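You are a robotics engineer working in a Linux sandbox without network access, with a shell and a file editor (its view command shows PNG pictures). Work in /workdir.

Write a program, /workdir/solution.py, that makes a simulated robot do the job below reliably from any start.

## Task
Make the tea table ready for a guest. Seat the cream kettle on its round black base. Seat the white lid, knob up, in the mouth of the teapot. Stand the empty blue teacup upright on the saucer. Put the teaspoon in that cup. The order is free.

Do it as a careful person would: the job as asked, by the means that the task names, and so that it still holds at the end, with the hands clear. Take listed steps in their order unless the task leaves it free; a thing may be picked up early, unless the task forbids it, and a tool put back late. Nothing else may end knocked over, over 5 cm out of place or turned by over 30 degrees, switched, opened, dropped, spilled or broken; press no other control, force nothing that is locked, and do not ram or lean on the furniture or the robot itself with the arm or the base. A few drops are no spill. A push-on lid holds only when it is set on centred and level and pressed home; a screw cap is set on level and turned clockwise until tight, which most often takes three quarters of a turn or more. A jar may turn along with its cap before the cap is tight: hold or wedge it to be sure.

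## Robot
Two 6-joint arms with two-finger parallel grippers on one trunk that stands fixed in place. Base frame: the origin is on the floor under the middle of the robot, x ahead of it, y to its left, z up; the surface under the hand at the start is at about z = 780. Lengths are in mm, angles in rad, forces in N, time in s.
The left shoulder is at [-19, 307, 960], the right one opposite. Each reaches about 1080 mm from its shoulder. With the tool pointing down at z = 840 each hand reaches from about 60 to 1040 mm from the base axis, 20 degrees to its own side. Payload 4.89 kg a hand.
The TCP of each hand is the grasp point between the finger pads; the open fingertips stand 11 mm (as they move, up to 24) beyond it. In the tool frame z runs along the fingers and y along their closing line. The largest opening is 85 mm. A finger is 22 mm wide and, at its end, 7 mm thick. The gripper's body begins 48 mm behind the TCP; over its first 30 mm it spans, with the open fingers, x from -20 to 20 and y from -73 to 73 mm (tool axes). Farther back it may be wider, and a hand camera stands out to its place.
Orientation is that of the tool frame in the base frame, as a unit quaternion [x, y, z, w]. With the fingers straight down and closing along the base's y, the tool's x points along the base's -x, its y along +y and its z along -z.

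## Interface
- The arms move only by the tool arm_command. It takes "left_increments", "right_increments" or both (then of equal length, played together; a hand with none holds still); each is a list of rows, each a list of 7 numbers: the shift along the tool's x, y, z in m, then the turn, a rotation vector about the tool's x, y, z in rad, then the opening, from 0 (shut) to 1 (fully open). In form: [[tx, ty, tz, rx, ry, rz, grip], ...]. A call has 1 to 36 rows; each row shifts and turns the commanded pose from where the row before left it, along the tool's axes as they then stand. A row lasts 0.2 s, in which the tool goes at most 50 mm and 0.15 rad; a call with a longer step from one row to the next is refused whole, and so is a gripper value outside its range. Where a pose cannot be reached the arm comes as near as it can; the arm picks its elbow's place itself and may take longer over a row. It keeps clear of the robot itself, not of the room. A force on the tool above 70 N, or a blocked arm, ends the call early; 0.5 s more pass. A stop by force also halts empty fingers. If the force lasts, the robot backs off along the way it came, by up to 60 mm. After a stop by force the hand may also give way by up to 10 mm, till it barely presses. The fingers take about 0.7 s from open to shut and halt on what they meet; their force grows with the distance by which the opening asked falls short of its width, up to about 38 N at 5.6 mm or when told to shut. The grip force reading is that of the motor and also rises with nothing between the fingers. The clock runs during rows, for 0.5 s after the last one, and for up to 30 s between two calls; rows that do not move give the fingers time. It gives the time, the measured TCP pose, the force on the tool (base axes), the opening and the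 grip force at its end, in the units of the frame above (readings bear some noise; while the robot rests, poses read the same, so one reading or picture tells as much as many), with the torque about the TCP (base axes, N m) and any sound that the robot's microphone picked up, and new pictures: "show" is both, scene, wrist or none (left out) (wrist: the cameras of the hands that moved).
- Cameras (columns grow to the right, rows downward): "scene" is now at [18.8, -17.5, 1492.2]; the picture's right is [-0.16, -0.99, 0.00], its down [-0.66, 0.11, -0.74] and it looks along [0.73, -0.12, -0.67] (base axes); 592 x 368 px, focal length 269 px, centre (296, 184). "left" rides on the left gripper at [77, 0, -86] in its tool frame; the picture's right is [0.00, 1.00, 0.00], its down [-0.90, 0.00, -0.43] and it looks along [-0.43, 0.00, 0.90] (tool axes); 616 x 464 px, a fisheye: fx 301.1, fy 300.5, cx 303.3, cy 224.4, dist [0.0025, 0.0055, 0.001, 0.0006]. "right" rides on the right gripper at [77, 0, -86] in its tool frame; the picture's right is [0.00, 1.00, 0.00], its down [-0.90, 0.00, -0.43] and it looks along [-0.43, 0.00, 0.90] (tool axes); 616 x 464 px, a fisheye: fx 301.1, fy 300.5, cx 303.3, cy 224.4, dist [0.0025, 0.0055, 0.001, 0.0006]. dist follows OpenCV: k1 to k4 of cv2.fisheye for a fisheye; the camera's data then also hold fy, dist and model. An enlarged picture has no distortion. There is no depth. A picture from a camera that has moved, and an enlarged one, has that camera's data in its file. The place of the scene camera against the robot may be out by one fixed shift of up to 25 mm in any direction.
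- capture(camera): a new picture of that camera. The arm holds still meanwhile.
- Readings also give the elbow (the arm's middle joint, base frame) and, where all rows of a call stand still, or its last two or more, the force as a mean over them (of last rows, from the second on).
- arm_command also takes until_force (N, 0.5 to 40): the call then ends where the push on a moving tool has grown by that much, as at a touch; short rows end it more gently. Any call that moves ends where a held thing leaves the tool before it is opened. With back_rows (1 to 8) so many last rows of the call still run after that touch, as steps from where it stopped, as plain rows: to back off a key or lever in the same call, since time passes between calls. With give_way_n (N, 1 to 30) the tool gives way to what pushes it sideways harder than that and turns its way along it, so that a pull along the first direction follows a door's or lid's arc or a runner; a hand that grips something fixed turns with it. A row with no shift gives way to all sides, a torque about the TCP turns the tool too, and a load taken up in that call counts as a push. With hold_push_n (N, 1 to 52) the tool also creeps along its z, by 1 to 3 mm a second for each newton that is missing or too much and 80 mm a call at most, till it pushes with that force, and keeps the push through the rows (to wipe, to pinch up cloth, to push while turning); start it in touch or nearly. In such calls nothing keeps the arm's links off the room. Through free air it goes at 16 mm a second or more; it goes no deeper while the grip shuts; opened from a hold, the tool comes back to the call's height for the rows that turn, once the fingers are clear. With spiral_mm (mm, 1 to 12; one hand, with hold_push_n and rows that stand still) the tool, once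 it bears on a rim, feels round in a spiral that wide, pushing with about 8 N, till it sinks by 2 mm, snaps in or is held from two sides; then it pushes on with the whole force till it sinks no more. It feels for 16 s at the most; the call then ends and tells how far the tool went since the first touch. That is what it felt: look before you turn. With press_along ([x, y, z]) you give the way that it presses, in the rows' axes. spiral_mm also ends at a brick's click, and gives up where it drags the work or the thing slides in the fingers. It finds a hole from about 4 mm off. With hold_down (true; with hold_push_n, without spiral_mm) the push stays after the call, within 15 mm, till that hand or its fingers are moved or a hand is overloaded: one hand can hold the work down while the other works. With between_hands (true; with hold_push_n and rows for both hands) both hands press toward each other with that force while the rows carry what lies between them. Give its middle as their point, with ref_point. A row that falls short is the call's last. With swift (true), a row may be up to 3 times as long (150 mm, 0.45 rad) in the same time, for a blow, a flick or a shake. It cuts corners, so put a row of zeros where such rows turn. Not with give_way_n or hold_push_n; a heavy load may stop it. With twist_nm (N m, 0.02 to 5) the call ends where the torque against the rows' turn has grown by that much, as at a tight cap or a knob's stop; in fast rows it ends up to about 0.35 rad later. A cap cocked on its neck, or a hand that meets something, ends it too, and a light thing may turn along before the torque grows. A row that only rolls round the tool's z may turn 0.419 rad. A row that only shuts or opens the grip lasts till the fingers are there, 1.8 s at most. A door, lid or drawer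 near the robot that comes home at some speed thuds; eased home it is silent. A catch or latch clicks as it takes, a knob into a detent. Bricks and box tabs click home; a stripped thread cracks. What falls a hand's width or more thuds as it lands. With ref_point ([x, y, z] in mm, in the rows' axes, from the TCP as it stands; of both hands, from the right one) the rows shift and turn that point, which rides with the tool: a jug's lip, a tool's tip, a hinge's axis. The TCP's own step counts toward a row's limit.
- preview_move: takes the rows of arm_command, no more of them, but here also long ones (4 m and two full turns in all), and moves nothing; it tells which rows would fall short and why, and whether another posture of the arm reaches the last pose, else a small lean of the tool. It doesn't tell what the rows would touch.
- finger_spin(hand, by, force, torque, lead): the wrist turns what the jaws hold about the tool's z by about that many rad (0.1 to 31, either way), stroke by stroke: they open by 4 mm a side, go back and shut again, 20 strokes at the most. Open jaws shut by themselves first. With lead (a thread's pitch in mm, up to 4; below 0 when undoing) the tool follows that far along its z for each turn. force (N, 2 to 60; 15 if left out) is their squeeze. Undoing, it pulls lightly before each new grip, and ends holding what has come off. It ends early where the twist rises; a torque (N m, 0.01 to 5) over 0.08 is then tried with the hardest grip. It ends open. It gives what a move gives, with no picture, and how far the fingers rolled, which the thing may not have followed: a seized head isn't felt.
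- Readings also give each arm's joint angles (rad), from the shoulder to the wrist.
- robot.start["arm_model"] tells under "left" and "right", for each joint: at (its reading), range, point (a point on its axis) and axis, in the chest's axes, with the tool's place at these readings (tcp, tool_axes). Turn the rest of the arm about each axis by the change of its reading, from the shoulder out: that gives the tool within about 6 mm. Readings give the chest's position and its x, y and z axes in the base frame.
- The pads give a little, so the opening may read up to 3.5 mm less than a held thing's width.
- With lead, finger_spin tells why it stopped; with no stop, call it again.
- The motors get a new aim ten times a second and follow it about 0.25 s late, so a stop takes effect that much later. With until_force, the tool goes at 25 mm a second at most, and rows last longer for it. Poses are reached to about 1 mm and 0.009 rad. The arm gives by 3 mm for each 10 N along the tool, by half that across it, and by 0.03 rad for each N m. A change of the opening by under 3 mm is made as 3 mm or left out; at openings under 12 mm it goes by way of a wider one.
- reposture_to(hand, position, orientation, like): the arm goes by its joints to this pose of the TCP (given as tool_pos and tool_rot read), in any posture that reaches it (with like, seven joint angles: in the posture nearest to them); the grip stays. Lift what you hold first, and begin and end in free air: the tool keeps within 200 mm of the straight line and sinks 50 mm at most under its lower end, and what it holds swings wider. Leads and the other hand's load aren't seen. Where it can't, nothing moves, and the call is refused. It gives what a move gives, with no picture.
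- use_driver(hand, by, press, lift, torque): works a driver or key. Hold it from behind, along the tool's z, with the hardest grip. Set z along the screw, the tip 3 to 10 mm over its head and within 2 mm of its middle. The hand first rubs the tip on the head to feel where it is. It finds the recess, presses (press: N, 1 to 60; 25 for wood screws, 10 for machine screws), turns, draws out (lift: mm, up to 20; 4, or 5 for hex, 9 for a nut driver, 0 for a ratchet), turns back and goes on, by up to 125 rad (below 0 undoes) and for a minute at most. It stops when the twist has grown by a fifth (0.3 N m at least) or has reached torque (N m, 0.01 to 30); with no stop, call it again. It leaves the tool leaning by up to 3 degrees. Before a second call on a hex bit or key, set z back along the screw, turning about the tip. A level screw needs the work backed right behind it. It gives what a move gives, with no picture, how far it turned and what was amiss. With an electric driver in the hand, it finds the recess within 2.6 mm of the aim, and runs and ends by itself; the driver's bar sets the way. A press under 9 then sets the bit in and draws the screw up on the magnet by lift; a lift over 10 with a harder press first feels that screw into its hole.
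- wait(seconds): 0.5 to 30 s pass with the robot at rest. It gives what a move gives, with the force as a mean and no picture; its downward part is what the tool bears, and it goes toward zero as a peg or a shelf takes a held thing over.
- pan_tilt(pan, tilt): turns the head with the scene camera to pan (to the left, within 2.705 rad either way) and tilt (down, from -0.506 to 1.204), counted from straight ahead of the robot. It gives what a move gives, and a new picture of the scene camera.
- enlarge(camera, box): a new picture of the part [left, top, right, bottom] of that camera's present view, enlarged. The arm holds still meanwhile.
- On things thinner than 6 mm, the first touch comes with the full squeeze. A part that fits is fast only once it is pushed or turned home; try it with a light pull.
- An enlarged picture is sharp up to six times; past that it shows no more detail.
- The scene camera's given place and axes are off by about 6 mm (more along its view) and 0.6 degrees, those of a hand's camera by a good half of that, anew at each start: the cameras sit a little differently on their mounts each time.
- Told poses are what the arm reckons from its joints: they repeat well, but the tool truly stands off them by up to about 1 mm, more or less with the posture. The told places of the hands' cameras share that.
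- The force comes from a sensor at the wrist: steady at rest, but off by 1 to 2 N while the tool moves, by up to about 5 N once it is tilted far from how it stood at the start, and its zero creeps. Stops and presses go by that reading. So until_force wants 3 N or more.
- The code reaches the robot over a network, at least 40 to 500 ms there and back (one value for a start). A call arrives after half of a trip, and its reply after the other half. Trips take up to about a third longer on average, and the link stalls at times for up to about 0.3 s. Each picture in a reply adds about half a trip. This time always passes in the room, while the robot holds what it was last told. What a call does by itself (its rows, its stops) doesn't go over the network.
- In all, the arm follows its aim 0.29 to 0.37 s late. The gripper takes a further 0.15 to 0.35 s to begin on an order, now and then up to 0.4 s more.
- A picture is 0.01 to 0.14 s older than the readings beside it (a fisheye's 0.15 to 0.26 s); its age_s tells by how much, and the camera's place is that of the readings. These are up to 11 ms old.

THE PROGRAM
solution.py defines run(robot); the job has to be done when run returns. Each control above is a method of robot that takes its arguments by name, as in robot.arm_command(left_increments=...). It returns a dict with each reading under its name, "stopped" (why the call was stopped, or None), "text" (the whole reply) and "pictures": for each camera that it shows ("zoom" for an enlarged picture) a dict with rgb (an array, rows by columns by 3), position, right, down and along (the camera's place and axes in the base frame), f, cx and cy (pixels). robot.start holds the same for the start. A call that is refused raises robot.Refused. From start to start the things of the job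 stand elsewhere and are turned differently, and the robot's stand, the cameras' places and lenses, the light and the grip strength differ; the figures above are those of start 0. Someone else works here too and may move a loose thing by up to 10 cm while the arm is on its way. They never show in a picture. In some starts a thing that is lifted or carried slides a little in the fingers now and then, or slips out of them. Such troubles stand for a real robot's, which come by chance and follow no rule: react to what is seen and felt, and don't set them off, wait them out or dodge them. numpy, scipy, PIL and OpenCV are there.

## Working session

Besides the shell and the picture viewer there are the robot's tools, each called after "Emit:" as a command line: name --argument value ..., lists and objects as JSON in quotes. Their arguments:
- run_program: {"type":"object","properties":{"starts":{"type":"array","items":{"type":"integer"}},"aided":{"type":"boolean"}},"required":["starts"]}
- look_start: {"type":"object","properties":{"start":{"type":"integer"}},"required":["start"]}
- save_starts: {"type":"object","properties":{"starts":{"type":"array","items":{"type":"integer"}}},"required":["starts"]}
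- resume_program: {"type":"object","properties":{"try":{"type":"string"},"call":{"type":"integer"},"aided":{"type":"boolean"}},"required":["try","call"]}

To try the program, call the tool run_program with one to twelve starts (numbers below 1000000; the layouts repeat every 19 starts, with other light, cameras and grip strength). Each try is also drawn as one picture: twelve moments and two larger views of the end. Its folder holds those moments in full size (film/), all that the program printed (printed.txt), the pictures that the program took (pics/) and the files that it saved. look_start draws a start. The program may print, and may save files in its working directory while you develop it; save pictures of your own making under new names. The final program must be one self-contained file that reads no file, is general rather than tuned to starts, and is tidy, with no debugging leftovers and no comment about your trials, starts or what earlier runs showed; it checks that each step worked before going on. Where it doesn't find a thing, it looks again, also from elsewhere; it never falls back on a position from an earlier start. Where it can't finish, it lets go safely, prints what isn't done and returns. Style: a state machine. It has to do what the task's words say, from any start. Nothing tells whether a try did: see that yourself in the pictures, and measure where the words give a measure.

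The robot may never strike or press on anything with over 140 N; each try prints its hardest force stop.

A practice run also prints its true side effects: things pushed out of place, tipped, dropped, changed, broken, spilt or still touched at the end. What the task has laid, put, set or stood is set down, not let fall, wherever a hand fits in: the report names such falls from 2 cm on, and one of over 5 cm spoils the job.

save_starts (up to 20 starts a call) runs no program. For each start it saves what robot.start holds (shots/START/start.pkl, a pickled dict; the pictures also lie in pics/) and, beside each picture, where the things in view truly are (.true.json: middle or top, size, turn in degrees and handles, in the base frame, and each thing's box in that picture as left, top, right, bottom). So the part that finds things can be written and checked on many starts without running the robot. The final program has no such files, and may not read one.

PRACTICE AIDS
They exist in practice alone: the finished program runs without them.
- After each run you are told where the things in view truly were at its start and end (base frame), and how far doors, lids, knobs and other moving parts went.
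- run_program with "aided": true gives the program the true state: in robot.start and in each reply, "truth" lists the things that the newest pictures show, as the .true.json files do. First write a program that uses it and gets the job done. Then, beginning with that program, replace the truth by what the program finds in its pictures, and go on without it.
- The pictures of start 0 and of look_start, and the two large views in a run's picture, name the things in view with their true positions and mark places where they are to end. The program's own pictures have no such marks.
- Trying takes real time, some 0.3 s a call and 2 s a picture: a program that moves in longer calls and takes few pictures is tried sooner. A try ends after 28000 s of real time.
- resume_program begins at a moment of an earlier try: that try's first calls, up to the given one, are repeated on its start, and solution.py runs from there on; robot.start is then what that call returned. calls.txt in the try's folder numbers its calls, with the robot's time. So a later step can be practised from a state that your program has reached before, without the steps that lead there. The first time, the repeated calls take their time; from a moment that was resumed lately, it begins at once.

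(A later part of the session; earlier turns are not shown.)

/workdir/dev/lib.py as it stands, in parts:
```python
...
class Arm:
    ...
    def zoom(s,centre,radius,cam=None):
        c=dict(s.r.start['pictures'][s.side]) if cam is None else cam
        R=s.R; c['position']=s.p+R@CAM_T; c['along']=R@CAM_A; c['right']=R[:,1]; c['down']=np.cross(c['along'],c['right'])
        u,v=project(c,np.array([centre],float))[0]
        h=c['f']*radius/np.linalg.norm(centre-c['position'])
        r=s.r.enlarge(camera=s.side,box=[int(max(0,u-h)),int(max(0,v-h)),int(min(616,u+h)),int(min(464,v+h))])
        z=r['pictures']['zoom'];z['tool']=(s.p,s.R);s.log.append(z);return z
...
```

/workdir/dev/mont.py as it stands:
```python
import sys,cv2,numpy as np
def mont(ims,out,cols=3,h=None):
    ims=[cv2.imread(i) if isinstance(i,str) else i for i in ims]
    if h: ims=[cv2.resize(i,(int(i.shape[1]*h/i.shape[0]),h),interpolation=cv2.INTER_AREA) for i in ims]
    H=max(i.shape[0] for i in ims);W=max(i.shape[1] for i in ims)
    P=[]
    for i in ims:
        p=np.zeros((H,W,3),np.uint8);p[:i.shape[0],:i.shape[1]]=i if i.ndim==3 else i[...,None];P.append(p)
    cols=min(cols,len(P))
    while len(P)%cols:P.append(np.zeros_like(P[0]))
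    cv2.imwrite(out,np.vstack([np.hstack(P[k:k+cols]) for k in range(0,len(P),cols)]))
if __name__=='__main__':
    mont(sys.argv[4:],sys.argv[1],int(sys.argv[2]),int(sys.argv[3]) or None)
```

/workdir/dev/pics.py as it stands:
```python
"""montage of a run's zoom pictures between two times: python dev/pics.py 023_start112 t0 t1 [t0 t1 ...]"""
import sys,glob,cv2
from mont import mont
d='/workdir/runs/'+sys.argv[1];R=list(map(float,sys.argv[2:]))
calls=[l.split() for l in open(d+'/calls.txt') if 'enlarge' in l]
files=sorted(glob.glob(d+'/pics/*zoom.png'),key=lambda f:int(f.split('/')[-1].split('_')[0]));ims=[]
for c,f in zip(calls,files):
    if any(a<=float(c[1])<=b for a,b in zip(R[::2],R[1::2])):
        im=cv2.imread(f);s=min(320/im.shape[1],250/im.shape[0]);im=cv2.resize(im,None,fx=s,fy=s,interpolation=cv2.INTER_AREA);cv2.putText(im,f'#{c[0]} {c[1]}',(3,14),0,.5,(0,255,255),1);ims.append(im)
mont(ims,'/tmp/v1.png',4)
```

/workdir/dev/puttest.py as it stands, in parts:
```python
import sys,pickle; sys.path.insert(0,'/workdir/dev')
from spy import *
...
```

Emit:
run_program --starts '[340,341,342,343,344,345,346,347,348,349,350,351]'

```text
start 340: the program ran to its end; ended at 427 s after 206 calls; force stops 0; side effects: none; picture: runs/049_start340/film.png
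truly, at the start (base frame, mm): kettle middle [972.0, -550.0, 938.0], turned 43.0 degrees; kettle base middle [1117.0, -294.0, 851.0], turned -127.0 degrees; teapot lid middle [906.0, -243.0, 860.0], turned -12.0 degrees; teapot middle [961.0, -83.0, 899.0], turned 135.0 degrees; floral teacup middle [650.0, -339.0, 868.0], turned -149.0 degrees; floral saucer middle [548.0, -203.0, 849.0], turned -56.0 degrees; teaspoon middle [672.0, -39.0, 847.0], turned 127.0 degrees; Q key middle [419.0, -654.0, 841.0], slid to -0.0 (shut 0.0, open 6.0); W key middle [404.0, -669.0, 841.0], slid to -0.0 (shut 0.0, open 6.0); A key middle [397.0, -644.0, 833.0], slid to -0.0 (shut 0.0, open 6.0); S key middle [382.0, -658.0, 833.0], slid to -0.0 (shut 0.0, open 6.0); E key middle [389.0, -684.0, 841.0], slid to -0.0 (shut 0.0, open 6.0); Z key middle [375.0, -633.0, 825.0], slid to -0.0 (shut 0.0, open 6.0); D key middle [368.0, -673.0, 833.0], slid to -0.0 (shut 0.0, open 6.0); R key middle [375.0, -699.0, 841.0], slid to -0.0 (shut 0.0, open 6.0); X key middle [360.0, -648.0, 825.0], slid to -0.0 (shut 0.0, open 6.0)
truly, at the end (base frame, mm): kettle middle [1085.0, -286.0, 954.0], turned 165.0 degrees; kettle base middle [1117.0, -294.0, 851.0], turned -127.0 degrees; teapot lid middle [957.0, -77.0, 969.0], turned -18.0 degrees; teapot middle [961.0, -83.0, 899.0], turned 135.0 degrees; floral teacup middle [538.0, -210.0, 873.0], turned -150.0 degrees; floral saucer middle [548.0, -203.0, 849.0], turned -56.0 degrees; teaspoon middle [574.0, -226.0, 896.0], turned 138.0 degrees; floral teacup middle [916.0, -637.0, 1448.0], turned -136.0 degrees; floral teacup middle [603.0, 80.0, 868.0], turned 45.0 degrees; tea tin middle [805.0, -745.0, 1471.0], turned -134.0 degrees
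truly, parts that move: Q key slides from 0 (shut) to 6 (open) mm: -0 at the start, -0 to -0 on the way, -0 at the end; W key slides from 0 (shut) to 6 (open) mm: -0 at the start, -0 to -0 on the way, -0 at the end; A key slides from 0 (shut) to 6 (open) mm: -0 at the start, -0 to -0 on the way, -0 at the end; S key slides from 0 (shut) to 6 (open) mm: -0 at the start, -0 to -0 on the way, -0 at the end; E key slides from 0 (shut) to 6 (open) mm: -0 at the start, -0 to -0 on the way, -0 at the end; Z key slides from 0 (shut) to 6 (open) mm: -0 at the start, -0 to -0 on the way, -0 at the end; D key slides from 0 (shut) to 6 (open) mm: -0 at the start, -0 to -0 on the way, -0 at the end; R key slides from 0 (shut) to 6 (open) mm: -0 at the start, -0 to -0 on the way, -0 at the end
lift_over: a move was cut short (stopped in row 5 (right hand): the held thing left the tool; the commanded pose is now the measured one)

start 341: the program ran to its end; ended at 298 s after 169 calls; force stops 0; side effects: none; picture: runs/049_start341/film.png
truly, at the start (base frame, mm): kettle middle [889.0, -574.0, 938.0], turned 156.0 degrees; kettle base middle [1044.0, -338.0, 851.0], turned -166.0 degrees; teapot lid middle [839.0, -218.0, 860.0], turned 64.0 degrees; teapot middle [885.0, -8.0, 899.0], turned 137.0 degrees; floral teacup middle [796.0, -387.0, 868.0], turned 136.0 degrees; floral saucer middle [503.0, -84.0, 849.0], turned 57.0 degrees; teaspoon middle [771.0, -163.0, 847.0], turned 45.0 degrees; floral teacup middle [595.0, 72.0, 868.0], turned 45.0 degrees; milk jug middle [701.0, 149.0, 890.0], turned 45.0 degrees; Q key middle [419.0, -654.0, 841.0], slid to -0.0 (shut 0.0, open 6.0); A key middle [397.0, -644.0, 833.0], slid to -0.0 (shut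 0.0, open 6.0); Z key middle [375.0, -633.0, 825.0], slid to -0.0 (shut 0.0, open 6.0); W key middle [404.0, -669.0, 841.0], slid to -0.0 (shut 0.0, open 6.0); S key middle [382.0, -658.0, 833.0], slid to -0.0 (shut 0.0, open 6.0); X key middle [360.0, -648.0, 825.0], slid to -0.0 (shut 0.0, open 6.0); E key middle [389.0, -684.0, 841.0], slid to -0.0 (shut 0.0, open 6.0)
truly, at the end (base frame, mm): kettle middle [1016.0, -324.0, 954.0], turned 150.0 degrees; kettle base middle [1044.0, -338.0, 851.0], turned -166.0 degrees; teapot lid middle [884.0, -4.0, 969.0], turned 66.0 degrees; teapot middle [885.0, -8.0, 899.0], turned 137.0 degrees; floral teacup middle [495.0, -75.0, 873.0], turned 135.0 degrees; floral saucer middle [503.0, -84.0, 849.0], turned 57.0 degrees; teaspoon middle [488.0, -114.0, 896.0], turned 62.0 degrees; floral teacup middle [916.0, -637.0, 1448.0], turned -136.0 degrees; floral teacup middle [595.0, 72.0, 868.0], turned 45.0 degrees; tea tin middle [805.0, -745.0, 1471.0], turned -134.0 degrees; milk jug middle [701.0, 149.0, 890.0], turned 45.0 degrees
truly, parts that move: Q key slides from 0 (shut) to 6 (open) mm: -0 at the start, -0 to -0 on the way, -0 at the end; A key slides from 0 (shut) to 6 (open) mm: -0 at the start, -0 to -0 on the way, -0 at the end; Z key slides from 0 (shut) to 6 (open) mm: -0 at the start, -0 to -0 on the way, -0 at the end; W key slides from 0 (shut) to 6 (open) mm: -0 at the start, -0 to -0 on the way, -0 at the end; S key slides from 0 (shut) to 6 (open) mm: -0 at the start, -0 to -0 on the way, -0 at the end; X key slides from 0 (shut) to 6 (open) mm: -0 at the start, -0 to -0 on the way, -0 at the end; E key slides from 0 (shut) to 6 (open) mm: -0 at the start, -0 to -0 on the way, -0 at the end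; D key slides from 0 (shut) to 6 (open) mm: -0 at the start, -0 to -0 on the way, -0 at the end

start 342: the program ran to its end; ended at 339 s after 188 calls; force stops 0; side effects: none; picture: runs/049_start342/film.png
truly, at the start (base frame, mm): kettle middle [961.0, -580.0, 938.0], turned 59.0 degrees; kettle base middle [1123.0, -340.0, 851.0], turned -91.0 degrees; teapot lid middle [724.0, -190.0, 860.0], turned 145.0 degrees; teapot middle [899.0, -72.0, 899.0], turned 112.0 degrees; floral teacup middle [767.0, -470.0, 868.0], turned -118.0 degrees; floral saucer middle [433.0, -113.0, 849.0], turned -110.0 degrees; teaspoon middle [644.0, -374.0, 847.0], turned 79.0 degrees; floral teacup middle [572.0, 49.0, 868.0], turned 45.0 degrees; milk jug middle [678.0, 126.0, 890.0], turned 45.0 degrees; Q key middle [419.0, -654.0, 841.0], slid to -0.0 (shut 0.0, open 6.0); kettle lid middle [946.0, -604.0, 1039.0], turned to -0.0 degrees (shut 0.0, open 82.0); A key middle [397.0, -644.0, 833.0], slid to -0.0 (shut 0.0, open 6.0); W key middle [404.0, -669.0, 841.0], slid to -0.0 (shut 0.0, open 6.0); Z key middle [375.0, -633.0, 825.0], slid to -0.0 (shut 0.0, open 6.0); S key middle [382.0, -658.0, 833.0], slid to -0.0 (shut 0.0, open 6.0); E key middle [389.0, -684.0, 841.0], slid to -0.0 (shut 0.0, open 6.0)
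truly, at the end (base frame, mm): kettle middle [1090.0, -331.0, 954.0], turned 165.0 degrees; kettle base middle [1123.0, -340.0, 851.0], turned -91.0 degrees; teapot lid middle [896.0, -72.0, 969.0], turned 157.0 degrees; teapot middle [899.0, -72.0, 899.0], turned 113.0 degrees; floral teacup middle [429.0, -123.0, 873.0], turned -108.0 degrees; floral saucer middle [433.0, -113.0, 849.0], turned -110.0 degrees; teaspoon middle [447.0, -143.0, 896.0], turned 116.0 degrees; floral teacup middle [916.0, -637.0, 1448.0], turned -136.0 degrees; floral teacup middle [572.0, 49.0, 868.0], turned 45.0 degrees; tea tin middle [805.0, -745.0, 1471.0], turned -134.0 degrees; milk jug middle [678.0, 126.0, 890.0], turned 45.0 degrees
truly, parts that move: Q key slides from 0 (shut) to 6 (open) mm: -0 at the start, -0 to -0 on the way, -0 at the end; kettle lid turns from 0 (shut) to 82 (open) degrees: -0 at the start, -0 to -0 on the way, -0 at the end; A key slides from 0 (shut) to 6 (open) mm: -0 at the start, -0 to -0 on the way, -0 at the end; W key slides from 0 (shut) to 6 (open) mm: -0 at the start, -0 to -0 on the way, -0 at the end; Z key slides from 0 (shut) to 6 (open) mm: -0 at the start, -0 to -0 on the way, -0 at the end; S key slides from 0 (shut) to 6 (open) mm: -0 at the start, -0 to -0 on the way, -0 at the end; E key slides from 0 (shut) to 6 (open) mm: -0 at the start, -0 to -0 on the way, -0 at the end; kettle switch turns from 0 (shut) to 14 (open) degrees: -0 at the start, -0 to -0 on the way, 0 at the end

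start 343: the program ran to its end; ended at 351 s after 199 calls; force stops 0; side effects: none; picture: runs/049_start343/film.png
truly, at the start (base frame, mm): kettle middle [935.0, -606.0, 938.0], turned -115.0 degrees; kettle base middle [1021.0, -284.0, 851.0], turned -164.0 degrees; teapot lid middle [802.0, -395.0, 860.0], turned 116.0 degrees; teapot middle [780.0, 26.0, 899.0], turned -60.0 degrees; floral teacup middle [663.0, -334.0, 868.0], turned -46.0 degrees; floral saucer middle [467.0, -166.0, 849.0], turned 104.0 degrees; teaspoon middle [723.0, -207.0, 847.0], turned 131.0 degrees; floral teacup middle [510.0, 73.0, 868.0], turned 45.0 degrees; kettle lid middle [947.0, -581.0, 1039.0], turned to -0.0 degrees (shut 0.0, open 82.0); kettle switch middle [837.0, -587.0, 862.0], turned to -0.0 degrees (shut 0.0, open 14.0); Q key middle [419.0, -654.0, 841.0], slid to -0.0 (shut 0.0, open 6.0); milk jug middle [615.0, 150.0, 890.0], turned 45.0 degrees; W key middle [404.0, -669.0, 841.0], slid to -0.0 (shut 0.0, open 6.0); A key middle [397.0, -644.0, 833.0], slid to -0.0 (shut 0.0, open 6.0); E key middle [389.0, -684.0, 841.0], slid to -0.0 (shut 0.0, open 6.0); S key middle [382.0, -658.0, 833.0], slid to -0.0 (shut 0.0, open 6.0)
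truly, at the end (base frame, mm): kettle middle [989.0, -285.0, 954.0], turned -180.0 degrees; kettle base middle [1021.0, -284.0, 851.0], turned -164.0 degrees; teapot lid middle [779.0, 22.0, 969.0], turned 114.0 degrees; teapot middle [780.0, 25.0, 899.0], turned -60.0 degrees; floral teacup middle [474.0, -173.0, 873.0], turned -47.0 degrees; floral saucer middle [467.0, -166.0, 849.0], turned 104.0 degrees; teaspoon middle [500.0, -167.0, 896.0], turned 178.0 degrees; floral teacup middle [510.0, 73.0, 868.0], turned 45.0 degrees; floral teacup middle [916.0, -637.0, 1448.0], turned -136.0 degrees; milk jug middle [615.0, 150.0, 890.0], turned 45.0 degrees; tea tin middle [805.0, -745.0, 1471.0], turned -134.0 degrees; kettle lid middle [1017.0, -285.0, 1055.0], turned to -0.0 degrees (shut 0.0, open 82.0)
truly, parts that move: kettle lid turns from 0 (shut) to 82 (open) degrees: -0 at the start, -0 to -0 on the way, -0 at the end; kettle switch turns from 0 (shut) to 14 (open) degrees: -0 at the start, -0 to -0 on the way, 0 at the end; Q key slides from 0 (shut) to 6 (open) mm: -0 at the start, -0 to -0 on the way, -0 at the end; W key slides from 0 (shut) to 6 (open) mm: -0 at the start, -0 to -0 on the way, -0 at the end; A key slides from 0 (shut) to 6 (open) mm: -0 at the start, -0 to -0 on the way, -0 at the end; E key slides from 0 (shut) to 6 (open) mm: -0 at the start, -0 to -0 on the way, -0 at the end; S key slides from 0 (shut) to 6 (open) mm: -0 at the start, -0 to -0 on the way, -0 at the end; Z key slides from 0 (shut) to 6 (open) mm: -0 at the start, -0 to -0 on the way, -0 at the end

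start 344: the program ran to its end; ended at 341 s after 185 calls; force stops 0; side effects: none; picture: runs/049_start344/film.png
truly, at the start (base frame, mm): kettle middle [913.0, -587.0, 938.0], turned 45.0 degrees; kettle base middle [1085.0, -294.0, 851.0], turned 27.0 degrees; teapot lid middle [853.0, -427.0, 860.0], turned -159.0 degrees; teapot middle [927.0, -116.0, 899.0], turned -144.0 degrees; floral teacup middle [667.0, -358.0, 868.0], turned -136.0 degrees; floral saucer middle [547.0, -185.0, 849.0], turned 49.0 degrees; teaspoon middle [735.0, -284.0, 847.0], turned 146.0 degrees; floral teacup middle [520.0, -3.0, 868.0], turned 45.0 degrees; milk jug middle [626.0, 74.0, 890.0], turned 45.0 degrees; Q key middle [419.0, -654.0, 841.0], slid to -0.0 (shut 0.0, open 6.0); A key middle [397.0, -644.0, 833.0], slid to -0.0 (shut 0.0, open 6.0); W key middle [404.0, -669.0, 841.0], slid to -0.0 (shut 0.0, open 6.0); S key middle [382.0, -658.0, 833.0], slid to -0.0 (shut 0.0, open 6.0); Z key middle [375.0, -633.0, 825.0], slid to -0.0 (shut 0.0, open 6.0); E key middle [389.0, -684.0, 841.0], slid to -0.0 (shut 0.0, open 6.0); D key middle [368.0, -673.0, 833.0], slid to -0.0 (shut 0.0, open 6.0)
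truly, at the end (base frame, mm): kettle middle [1054.0, -302.0, 954.0], turned -166.0 degrees; kettle base middle [1085.0, -294.0, 851.0], turned 27.0 degrees; teapot lid middle [924.0, -118.0, 969.0], turned -154.0 degrees; teapot middle [927.0, -116.0, 899.0], turned -144.0 degrees; floral teacup middle [536.0, -194.0, 873.0], turned -138.0 degrees; floral saucer middle [547.0, -185.0, 849.0], turned 49.0 degrees; teaspoon middle [575.0, -203.0, 896.0], turned 151.0 degrees; floral teacup middle [916.0, -637.0, 1448.0], turned -136.0 degrees; milk jug middle [626.0, 74.0, 890.0], turned 45.0 degrees; tea tin middle [805.0, -745.0, 1471.0], turned -134.0 degrees; floral teacup middle [520.0, -3.0, 868.0], turned 45.0 degrees
truly, parts that move: Q key slides from 0 (shut) to 6 (open) mm: -0 at the start, -0 to -0 on the way, -0 at the end; A key slides from 0 (shut) to 6 (open) mm: -0 at the start, -0 to -0 on the way, -0 at the end; W key slides from 0 (shut) to 6 (open) mm: -0 at the start, -0 to -0 on the way, -0 at the end; S key slides from 0 (shut) to 6 (open) mm: -0 at the start, -0 to -0 on the way, -0 at the end; Z key slides from 0 (shut) to 6 (open) mm: -0 at the start, -0 to -0 on the way, -0 at the end; E key slides from 0 (shut) to 6 (open) mm: -0 at the start, -0 to -0 on the way, -0 at the end; D key slides from 0 (shut) to 6 (open) mm: -0 at the start, -0 to -0 on the way, -0 at the end; X key slides from 0 (shut) to 6 (open) mm: -0 at the start, -0 to -0 on the way, -0 at the end

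start 345: the program ran to its end; ended at 360 s after 187 calls; force stops 0; side effects: none; picture: runs/049_start345/film.png
truly, at the start (base frame, mm): kettle middle [889.0, -516.0, 938.0], turned -156.0 degrees; kettle base middle [1137.0, -368.0, 851.0], turned 53.0 degrees; teapot lid middle [809.0, -267.0, 860.0], turned -120.0 degrees; teapot middle [956.0, -156.0, 899.0], turned 154.0 degrees; floral teacup middle [675.0, -346.0, 868.0], turned 26.0 degrees; floral saucer middle [530.0, -233.0, 849.0], turned 78.0 degrees; teaspoon middle [706.0, -86.0, 847.0], turned -33.0 degrees; floral teacup middle [582.0, 59.0, 868.0], turned 45.0 degrees; Q key middle [419.0, -654.0, 841.0], slid to -0.0 (shut 0.0, open 6.0); A key middle [397.0, -643.0, 833.0], slid to -0.0 (shut 0.0, open 6.0); W key middle [404.0, -669.0, 841.0], slid to -0.0 (shut 0.0, open 6.0); Z key middle [375.0, -633.0, 825.0], slid to -0.0 (shut 0.0, open 6.0); S key middle [383.0, -658.0, 833.0], slid to -0.0 (shut 0.0, open 6.0); E key middle [390.0, -684.0, 841.0], slid to -0.0 (shut 0.0, open 6.0); X key middle [361.0, -648.0, 825.0], slid to -0.0 (shut 0.0, open 6.0); D key middle [368.0, -673.0, 833.0], slid to -0.0 (shut 0.0, open 6.0)
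truly, at the end (base frame, mm): kettle middle [1106.0, -360.0, 954.0], turned 164.0 degrees; kettle base middle [1137.0, -368.0, 851.0], turned 53.0 degrees; teapot lid middle [952.0, -156.0, 969.0], turned -115.0 degrees; teapot middle [956.0, -156.0, 899.0], turned 154.0 degrees; floral teacup middle [540.0, -227.0, 873.0], turned 31.0 degrees; floral saucer middle [530.0, -233.0, 849.0], turned 78.0 degrees; teaspoon middle [501.0, -216.0, 896.0], turned -28.0 degrees; floral teacup middle [916.0, -637.0, 1448.0], turned -136.0 degrees; floral teacup middle [582.0, 59.0, 868.0], turned 45.0 degrees; tea tin middle [805.0, -745.0, 1471.0], turned -134.0 degrees; milk jug middle [688.0, 136.0, 890.0], turned 45.0 degrees
truly, parts that move: Q key slides from 0 (shut) to 6 (open) mm: -0 at the start, -0 to -0 on the way, -0 at the end; A key slides from 0 (shut) to 6 (open) mm: -0 at the start, -0 to -0 on the way, -0 at the end; W key slides from 0 (shut) to 6 (open) mm: -0 at the start, -0 to -0 on the way, -0 at the end; Z key slides from 0 (shut) to 6 (open) mm: -0 at the start, -0 to -0 on the way, -0 at the end; S key slides from 0 (shut) to 6 (open) mm: -0 at the start, -0 to -0 on the way, -0 at the end; E key slides from 0 (shut) to 6 (open) mm: -0 at the start, -0 to -0 on the way, -0 at the end; X key slides from 0 (shut) to 6 (open) mm: -0 at the start, -0 to -0 on the way, -0 at the end; D key slides from 0 (shut) to 6 (open) mm: -0 at the start, -0 to -0 on the way, -0 at the end

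start 346: the program ran to its end; ended at 410 s after 197 calls; force stops 0; side effects: none; picture: runs/049_start346/film.png
truly, at the start (base frame, mm): kettle middle [978.0, -524.0, 938.0], turned -158.0 degrees; kettle base middle [1076.0, -268.0, 851.0], turned -147.0 degrees; teapot lid middle [735.0, -238.0, 860.0], turned 130.0 degrees; teapot middle [806.0, -12.0, 899.0], turned -90.0 degrees; floral teacup middle [665.0, -390.0, 868.0], turned -11.0 degrees; floral saucer middle [567.0, -183.0, 849.0], turned -172.0 degrees; teaspoon middle [843.0, -371.0, 847.0], turned -26.0 degrees; floral teacup middle [611.0, 88.0, 868.0], turned 45.0 degrees; Q key middle [419.0, -654.0, 841.0], slid to -0.0 (shut 0.0, open 6.0); W key middle [404.0, -669.0, 841.0], slid to -0.0 (shut 0.0, open 6.0); A key middle [397.0, -644.0, 833.0], slid to -0.0 (shut 0.0, open 6.0); E key middle [389.0, -684.0, 841.0], slid to -0.0 (shut 0.0, open 6.0); S key middle [382.0, -658.0, 833.0], slid to -0.0 (shut 0.0, open 6.0); typing card middle [420.0, -816.0, 902.0], its own corners [[457.0, -782.0, 864.0], [386.0, -853.0, 864.0], [383.0, -850.0, 939.0], [454.0, -779.0, 939.0]], 18% lying open; milk jug middle [717.0, 166.0, 890.0], turned 45.0 degrees; Z key middle [375.0, -633.0, 825.0], slid to -0.0 (shut 0.0, open 6.0)
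truly, at the end (base frame, mm): kettle middle [1044.0, -266.0, 954.0], turned 180.0 degrees; kettle base middle [1076.0, -268.0, 851.0], turned -147.0 degrees; teapot lid middle [806.0, -16.0, 969.0], turned 124.0 degrees; teapot middle [806.0, -12.0, 899.0], turned -90.0 degrees; floral teacup middle [578.0, -182.0, 873.0], turned 0.0 degrees; floral saucer middle [567.0, -183.0, 849.0], turned -172.0 degrees; floral teacup middle [916.0, -637.0, 1448.0], turned -136.0 degrees; floral teacup middle [611.0, 88.0, 868.0], turned 45.0 degrees; tea tin middle [805.0, -745.0, 1471.0], turned -134.0 degrees
truly, parts that move: Q key slides from 0 (shut) to 6 (open) mm: -0 at the start, -0 to -0 on the way, -0 at the end; W key slides from 0 (shut) to 6 (open) mm: -0 at the start, -0 to -0 on the way, -0 at the end; A key slides from 0 (shut) to 6 (open) mm: -0 at the start, -0 to -0 on the way, -0 at the end; E key slides from 0 (shut) to 6 (open) mm: -0 at the start, -0 to -0 on the way, -0 at the end; S key slides from 0 (shut) to 6 (open) mm: -0 at the start, -0 to -0 on the way, -0 at the end; Z key slides from 0 (shut) to 6 (open) mm: -0 at the start, -0 to -0 on the way, -0 at the end; R key slides from 0 (shut) to 6 (open) mm: -0 at the start, -0 to -0 on the way, -0 at the end; D key slides from 0 (shut) to 6 (open) mm: -0 at the start, -0 to -0 on the way, -0 at the end

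start 347: the program ran to its end; ended at 439 s after 183 calls; force stops 0; side effects: none; picture: runs/049_start347/film.png
truly, at the start (base frame, mm): kettle middle [895.0, -533.0, 938.0], turned -99.0 degrees; kettle base middle [1136.0, -400.0, 851.0], turned -148.0 degrees; teapot lid middle [948.0, -186.0, 860.0], turned -174.0 degrees; teapot middle [817.0, 23.0, 899.0], turned 120.0 degrees; floral teacup middle [626.0, -336.0, 868.0], turned -142.0 degrees; floral saucer middle [608.0, -74.0, 849.0], turned -51.0 degrees; teaspoon middle [710.0, -187.0, 847.0], turned 45.0 degrees; floral teacup middle [534.0, 48.0, 868.0], turned 45.0 degrees; milk jug middle [640.0, 125.0, 890.0], turned 45.0 degrees; Q key middle [419.0, -654.0, 841.0], slid to -0.0 (shut 0.0, open 6.0); A key middle [397.0, -644.0, 833.0], slid to -0.0 (shut 0.0, open 6.0); Z key middle [375.0, -633.0, 825.0], slid to -0.0 (shut 0.0, open 6.0); W key middle [404.0, -669.0, 841.0], slid to -0.0 (shut 0.0, open 6.0); S key middle [382.0, -658.0, 833.0], slid to -0.0 (shut 0.0, open 6.0); X key middle [360.0, -648.0, 825.0], slid to -0.0 (shut 0.0, open 6.0); E key middle [389.0, -684.0, 841.0], slid to -0.0 (shut 0.0, open 6.0)
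truly, at the end (base frame, mm): kettle middle [1105.0, -392.0, 954.0], turned 164.0 degrees; kettle base middle [1136.0, -400.0, 851.0], turned -148.0 degrees; teapot lid middle [816.0, 24.0, 969.0], turned -175.0 degrees; teapot middle [817.0, 23.0, 899.0], turned 120.0 degrees; floral teacup middle [600.0, -83.0, 873.0], turned -134.0 degrees; floral saucer middle [608.0, -74.0, 849.0], turned -51.0 degrees; teaspoon middle [607.0, -108.0, 896.0], turned 87.0 degrees; floral teacup middle [916.0, -637.0, 1448.0], turned -136.0 degrees; floral teacup middle [534.0, 48.0, 868.0], turned 45.0 degrees; milk jug middle [640.0, 125.0, 890.0], turned 45.0 degrees; tea tin middle [805.0, -745.0, 1471.0], turned -134.0 degrees
truly, parts that move: Q key slides from 0 (shut) to 6 (open) mm: -0 at the start, -0 to -0 on the way, -0 at the end; A key slides from 0 (shut) to 6 (open) mm: -0 at the start, -0 to -0 on the way, -0 at the end; Z key slides from 0 (shut) to 6 (open) mm: -0 at the start, -0 to -0 on the way, -0 at the end; W key slides from 0 (shut) to 6 (open) mm: -0 at the start, -0 to -0 on the way, -0 at the end; S key slides from 0 (shut) to 6 (open) mm: -0 at the start, -0 to -0 on the way, -0 at the end; X key slides from 0 (shut) to 6 (open) mm: -0 at the start, -0 to -0 on the way, -0 at the end; E key slides from 0 (shut) to 6 (open) mm: -0 at the start, -0 to -0 on the way, -0 at the end; D key slides from 0 (shut) to 6 (open) mm: -0 at the start, -0 to -0 on the way, -0 at the end

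start 348: the program ran to its end; ended at 355 s after 188 calls; force stops 0; side effects: none; picture: runs/049_start348/film.png
truly, at the start (base frame, mm): kettle middle [816.0, -501.0, 938.0], turned -132.0 degrees; kettle base middle [1055.0, -253.0, 851.0], turned 18.0 degrees; teapot lid middle [766.0, -326.0, 860.0], turned 80.0 degrees; teapot middle [798.0, 29.0, 899.0], turned 161.0 degrees; floral teacup middle [644.0, -288.0, 868.0], turned 45.0 degrees; floral saucer middle [474.0, -175.0, 849.0], turned -174.0 degrees; teaspoon middle [699.0, -176.0, 847.0], turned 45.0 degrees; floral teacup middle [524.0, 59.0, 868.0], turned 45.0 degrees; milk jug middle [630.0, 136.0, 890.0], turned 45.0 degrees; Q key middle [419.0, -654.0, 841.0], slid to -0.0 (shut 0.0, open 6.0); A key middle [397.0, -643.0, 833.0], slid to -0.0 (shut 0.0, open 6.0); W key middle [404.0, -669.0, 841.0], slid to -0.0 (shut 0.0, open 6.0); kettle lid middle [835.0, -480.0, 1039.0], turned to -0.0 degrees (shut 0.0, open 82.0); Z key middle [375.0, -633.0, 825.0], slid to -0.0 (shut 0.0, open 6.0); S key middle [383.0, -658.0, 833.0], slid to -0.0 (shut 0.0, open 6.0); E key middle [390.0, -684.0, 841.0], slid to -0.0 (shut 0.0, open 6.0)
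truly, at the end (base frame, mm): kettle middle [1023.0, -255.0, 954.0], turned -180.0 degrees; kettle base middle [1055.0, -253.0, 851.0], turned 18.0 degrees; teapot lid middle [796.0, 30.0, 969.0], turned 92.0 degrees; teapot middle [798.0, 28.0, 899.0], turned 161.0 degrees; floral teacup middle [482.0, -167.0, 873.0], turned 46.0 degrees; floral saucer middle [474.0, -175.0, 849.0], turned -174.0 degrees; teaspoon middle [450.0, -200.0, 896.0], turned 46.0 degrees; floral teacup middle [916.0, -637.0, 1448.0], turned -136.0 degrees; floral teacup middle [524.0, 59.0, 868.0], turned 45.0 degrees; milk jug middle [630.0, 136.0, 890.0], turned 45.0 degrees; tea tin middle [805.0, -745.0, 1471.0], turned -134.0 degrees
truly, parts that move: Q key slides from 0 (shut) to 6 (open) mm: -0 at the start, -0 to -0 on the way, -0 at the end; A key slides from 0 (shut) to 6 (open) mm: -0 at the start, -0 to -0 on the way, -0 at the end; W key slides from 0 (shut) to 6 (open) mm: -0 at the start, -0 to -0 on the way, -0 at the end; kettle lid turns from 0 (shut) to 82 (open) degrees: -0 at the start, -0 to -0 on the way, -0 at the end; Z key slides from 0 (shut) to 6 (open) mm: -0 at the start, -0 to -0 on the way, -0 at the end; S key slides from 0 (shut) to 6 (open) mm: -0 at the start, -0 to -0 on the way, -0 at the end; E key slides from 0 (shut) to 6 (open) mm: -0 at the start, -0 to -0 on the way, -0 at the end; X key slides from 0 (shut) to 6 (open) mm: -0 at the start, -0 to -0 on the way, -0 at the end

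start 349: the program ran to its end; ended at 474 s after 253 calls; force stops 0; side effects: none; picture: runs/049_start349/film.png
truly, at the start (base frame, mm): kettle middle [1046.0, 268.0, 938.0], turned -167.0 degrees; kettle base middle [1062.0, 598.0, 851.0], turned -105.0 degrees; teapot lid middle [832.0, 318.0, 860.0], turned -104.0 degrees; teapot middle [854.0, 601.0, 899.0], turned -95.0 degrees; floral teacup middle [691.0, 237.0, 868.0], turned 115.0 degrees; floral saucer middle [447.0, 269.0, 849.0], turned 63.0 degrees; teaspoon middle [618.0, 443.0, 847.0], turned -180.0 degrees; milk jug middle [328.0, 591.0, 890.0], turned 90.0 degrees; floral teacup middle [308.0, 462.0, 868.0], turned 90.0 degrees; Z key middle [713.0, -132.0, 825.0], slid to -0.0 (shut 0.0, open 6.0); A key middle [736.0, -124.0, 833.0], slid to -0.0 (shut 0.0, open 6.0); X key middle [713.0, -153.0, 825.0], slid to -0.0 (shut 0.0, open 6.0); S key middle [736.0, -145.0, 833.0], slid to -0.0 (shut 0.0, open 6.0); Q key middle [759.0, -116.0, 841.0], slid to -0.0 (shut 0.0, open 6.0); C key middle [713.0, -174.0, 825.0], slid to -0.0 (shut 0.0, open 6.0); D key middle [736.0, -166.0, 833.0], slid to -0.0 (shut 0.0, open 6.0)
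truly, at the end (base frame, mm): kettle middle [1039.0, 576.0, 954.0], turned -135.0 degrees; kettle base middle [1062.0, 598.0, 851.0], turned -105.0 degrees; teapot lid middle [853.0, 597.0, 969.0], turned -96.0 degrees; teapot middle [854.0, 601.0, 899.0], turned -95.0 degrees; floral teacup middle [440.0, 279.0, 873.0], turned 122.0 degrees; floral saucer middle [447.0, 269.0, 849.0], turned 63.0 degrees; teaspoon middle [480.0, 277.0, 896.0], turned -164.0 degrees
truly, parts that move: Z key slides from 0 (shut) to 6 (open) mm: -0 at the start, -0 to -0 on the way, -0 at the end; A key slides from 0 (shut) to 6 (open) mm: -0 at the start, -0 to -0 on the way, -0 at the end; X key slides from 0 (shut) to 6 (open) mm: -0 at the start, -0 to -0 on the way, -0 at the end; S key slides from 0 (shut) to 6 (open) mm: -0 at the start, -0 to -0 on the way, -0 at the end; Q key slides from 0 (shut) to 6 (open) mm: -0 at the start, -0 to -0 on the way, -0 at the end; C key slides from 0 (shut) to 6 (open) mm: -0 at the start, -0 to -0 on the way, -0 at the end; D key slides from 0 (shut) to 6 (open) mm: -0 at the start, -0 to -0 on the way, -0 at the end; kettle lid turns from 0 (shut) to 82 (open) degrees: -0 at the start, -0 to -0 on the way, -0 at the end
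carry: a move was cut short (stopped in row 6 (left hand): the held thing left the tool; the commanded pose is now the measured one)
carry: the kettle has left the fingers
carry: the kettle has slid in the fingers

start 350: the program ran to its end; ended at 329 s after 185 calls; force stops 0; side effects: none; picture: runs/049_start350/film.png
truly, at the start (base frame, mm): kettle middle [876.0, -549.0, 938.0], turned 59.0 degrees; kettle base middle [1090.0, -304.0, 851.0], turned -177.0 degrees; teapot lid middle [830.0, -233.0, 860.0], turned 164.0 degrees; teapot middle [923.0, -67.0, 899.0], turned -45.0 degrees; floral teacup middle [621.0, -338.0, 868.0], turned -77.0 degrees; floral saucer middle [653.0, -65.0, 849.0], turned -124.0 degrees; teaspoon middle [795.0, -138.0, 847.0], turned 45.0 degrees; kettle lid middle [861.0, -572.0, 1039.0], turned to -0.0 degrees (shut 0.0, open 82.0); floral teacup middle [620.0, 97.0, 868.0], turned 45.0 degrees; milk jug middle [726.0, 174.0, 890.0], turned 45.0 degrees; Q key middle [419.0, -654.0, 841.0], slid to -0.0 (shut 0.0, open 6.0); A key middle [397.0, -643.0, 833.0], slid to -0.0 (shut 0.0, open 6.0); W key middle [404.0, -669.0, 841.0], slid to -0.0 (shut 0.0, open 6.0); Z key middle [375.0, -633.0, 825.0], slid to -0.0 (shut 0.0, open 6.0); S key middle [383.0, -658.0, 833.0], slid to -0.0 (shut 0.0, open 6.0); E key middle [390.0, -684.0, 841.0], slid to -0.0 (shut 0.0, open 6.0)
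truly, at the end (base frame, mm): kettle middle [1058.0, -305.0, 954.0], turned -180.0 degrees; kettle base middle [1090.0, -304.0, 851.0], turned -177.0 degrees; teapot lid middle [926.0, -70.0, 969.0], turned 164.0 degrees; teapot middle [923.0, -67.0, 899.0], turned -45.0 degrees; floral teacup middle [656.0, -75.0, 873.0], turned -76.0 degrees; floral saucer middle [653.0, -65.0, 849.0], turned -124.0 degrees; teaspoon middle [635.0, -92.0, 896.0], turned 57.0 degrees; floral teacup middle [916.0, -637.0, 1448.0], turned -136.0 degrees; floral teacup middle [620.0, 97.0, 868.0], turned 45.0 degrees; tea tin middle [805.0, -745.0, 1471.0], turned -134.0 degrees
truly, parts that move: kettle lid turns from 0 (shut) to 82 (open) degrees: -0 at the start, -0 to -0 on the way, -0 at the end; Q key slides from 0 (shut) to 6 (open) mm: -0 at the start, -0 to -0 on the way, -0 at the end; A key slides from 0 (shut) to 6 (open) mm: -0 at the start, -0 to -0 on the way, -0 at the end; W key slides from 0 (shut) to 6 (open) mm: -0 at the start, -0 to -0 on the way, -0 at the end; Z key slides from 0 (shut) to 6 (open) mm: -0 at the start, -0 to -0 on the way, -0 at the end; S key slides from 0 (shut) to 6 (open) mm: -0 at the start, -0 to -0 on the way, -0 at the end; E key slides from 0 (shut) to 6 (open) mm: -0 at the start, -0 to -0 on the way, -0 at the end; kettle switch turns from 0 (shut) to 14 (open) degrees: -0 at the start, -0 to -0 on the way, 0 at the end

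start 351: the program ran to its end; ended at 441 s after 202 calls; force stops 0; side effects: none; picture: runs/049_start351/film.png
truly, at the start (base frame, mm): kettle middle [874.0, -471.0, 938.0], turned 43.0 degrees; kettle base middle [1100.0, -288.0, 851.0], turned -45.0 degrees; teapot lid middle [885.0, -235.0, 860.0], turned 137.0 degrees; teapot middle [938.0, -63.0, 899.0], turned 129.0 degrees; floral teacup middle [599.0, -263.0, 868.0], turned -40.0 degrees; floral saucer middle [427.0, -115.0, 849.0], turned 85.0 degrees; teaspoon middle [715.0, -173.0, 847.0], turned -145.0 degrees; kettle lid middle [853.0, -490.0, 1039.0], turned to -0.0 degrees (shut 0.0, open 82.0); floral teacup middle [612.0, 89.0, 868.0], turned 45.0 degrees; Q key middle [419.0, -654.0, 841.0], slid to -0.0 (shut 0.0, open 6.0); A key middle [397.0, -643.0, 833.0], slid to -0.0 (shut 0.0, open 6.0)
truly, at the end (base frame, mm): kettle middle [1070.0, -280.0, 954.0], turned 165.0 degrees; kettle base middle [1100.0, -288.0, 851.0], turned -45.0 degrees; teapot lid middle [936.0, -57.0, 969.0], turned 148.0 degrees; teapot middle [938.0, -63.0, 899.0], turned 129.0 degrees; floral teacup middle [436.0, -121.0, 873.0], turned -32.0 degrees; floral saucer middle [427.0, -115.0, 849.0], turned 85.0 degrees; teaspoon middle [455.0, -96.0, 896.0], turned -148.0 degrees; floral teacup middle [916.0, -637.0, 1448.0], turned -136.0 degrees; floral teacup middle [612.0, 89.0, 868.0], turned 45.0 degrees; tea tin middle [805.0, -745.0, 1471.0], turned -134.0 degrees
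truly, parts that move: kettle lid turns from 0 (shut) to 82 (open) degrees: -0 at the start, -0 to -0 on the way, -0 at the end; Q key slides from 0 (shut) to 6 (open) mm: -0 at the start, -0 to -0 on the way, -0 at the end; A key slides from 0 (shut) to 6 (open) mm: -0 at the start, -0 to -0 on the way, -0 at the end; kettle switch turns from 0 (shut) to 14 (open) degrees: -0 at the start, -0 to -0 on the way, 0 at the end; W key slides from 0 (shut) to 6 (open) mm: -0 at the start, -0 to -0 on the way, -0 at the end; Z key slides from 0 (shut) to 6 (open) mm: -0 at the start, -0 to -0 on the way, -0 at the end; S key slides from 0 (shut) to 6 (open) mm: -0 at the start, -0 to -0 on the way, -0 at the end; E key slides from 0 (shut) to 6 (open) mm: -0 at the start, -0 to -0 on the way, -0 at the end
grasp: the fingers missed the lid
```

View /workdir/runs/049_start346/film.png

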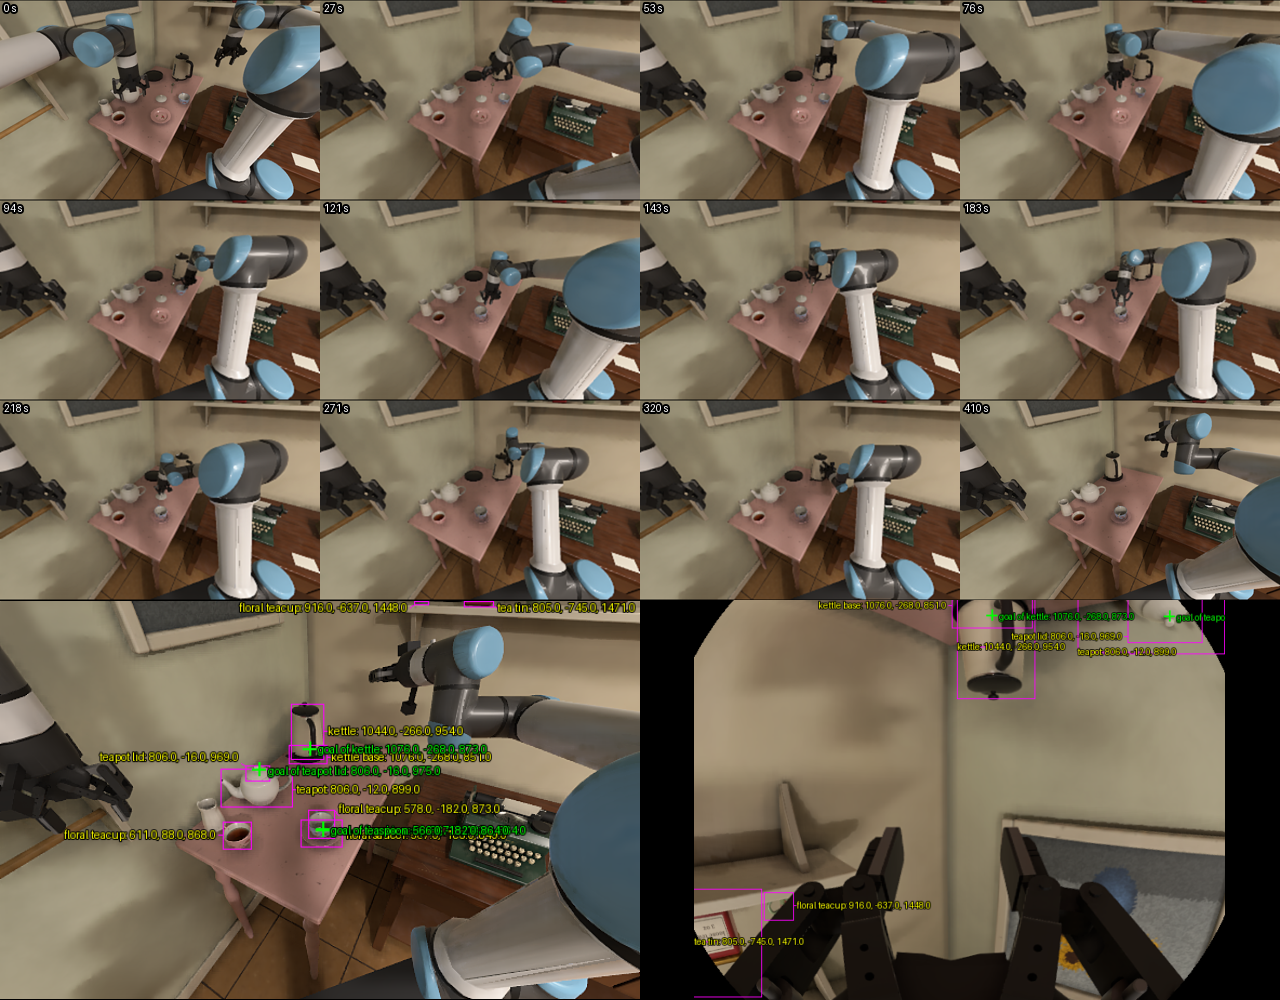

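```bash
cd /workdir && cp solution.py dev/solution_049.py && cd dev && cat > /tmp/ends.py <<'E'
import sys,glob,cv2; sys.path.insert(0,'/workdir/dev')
import numpy as np
rows=[]
for s in range(340,352):
    files=sorted(glob.glob(f'/workdir/runs/049_start{s}/pics/*zoom.png'),key=lambda f:int(f.split('/')[-1].split('_')[0]))[-4:]
    ims=[]
    for f in files:
        im=cv2.imread(f);h,w=im.shape[:2];im=cv2.resize(im[h//6:h-h//6,w//6:w-w//6],(190,190),interpolation=cv2.INTER_AREA);cv2.putText(im,str(s),(3,14),0,.5,(0,255,255),1);ims.append(im)
    rows.append(np.hstack(ims))
cv2.imwrite('/tmp/ends.png',np.hstack([np.vstack(rows[:6]),np.vstack(rows[6:])]))
E
python /tmp/ends.py; python pics.py 049_start340 40 260
```

```text
(no output)
```

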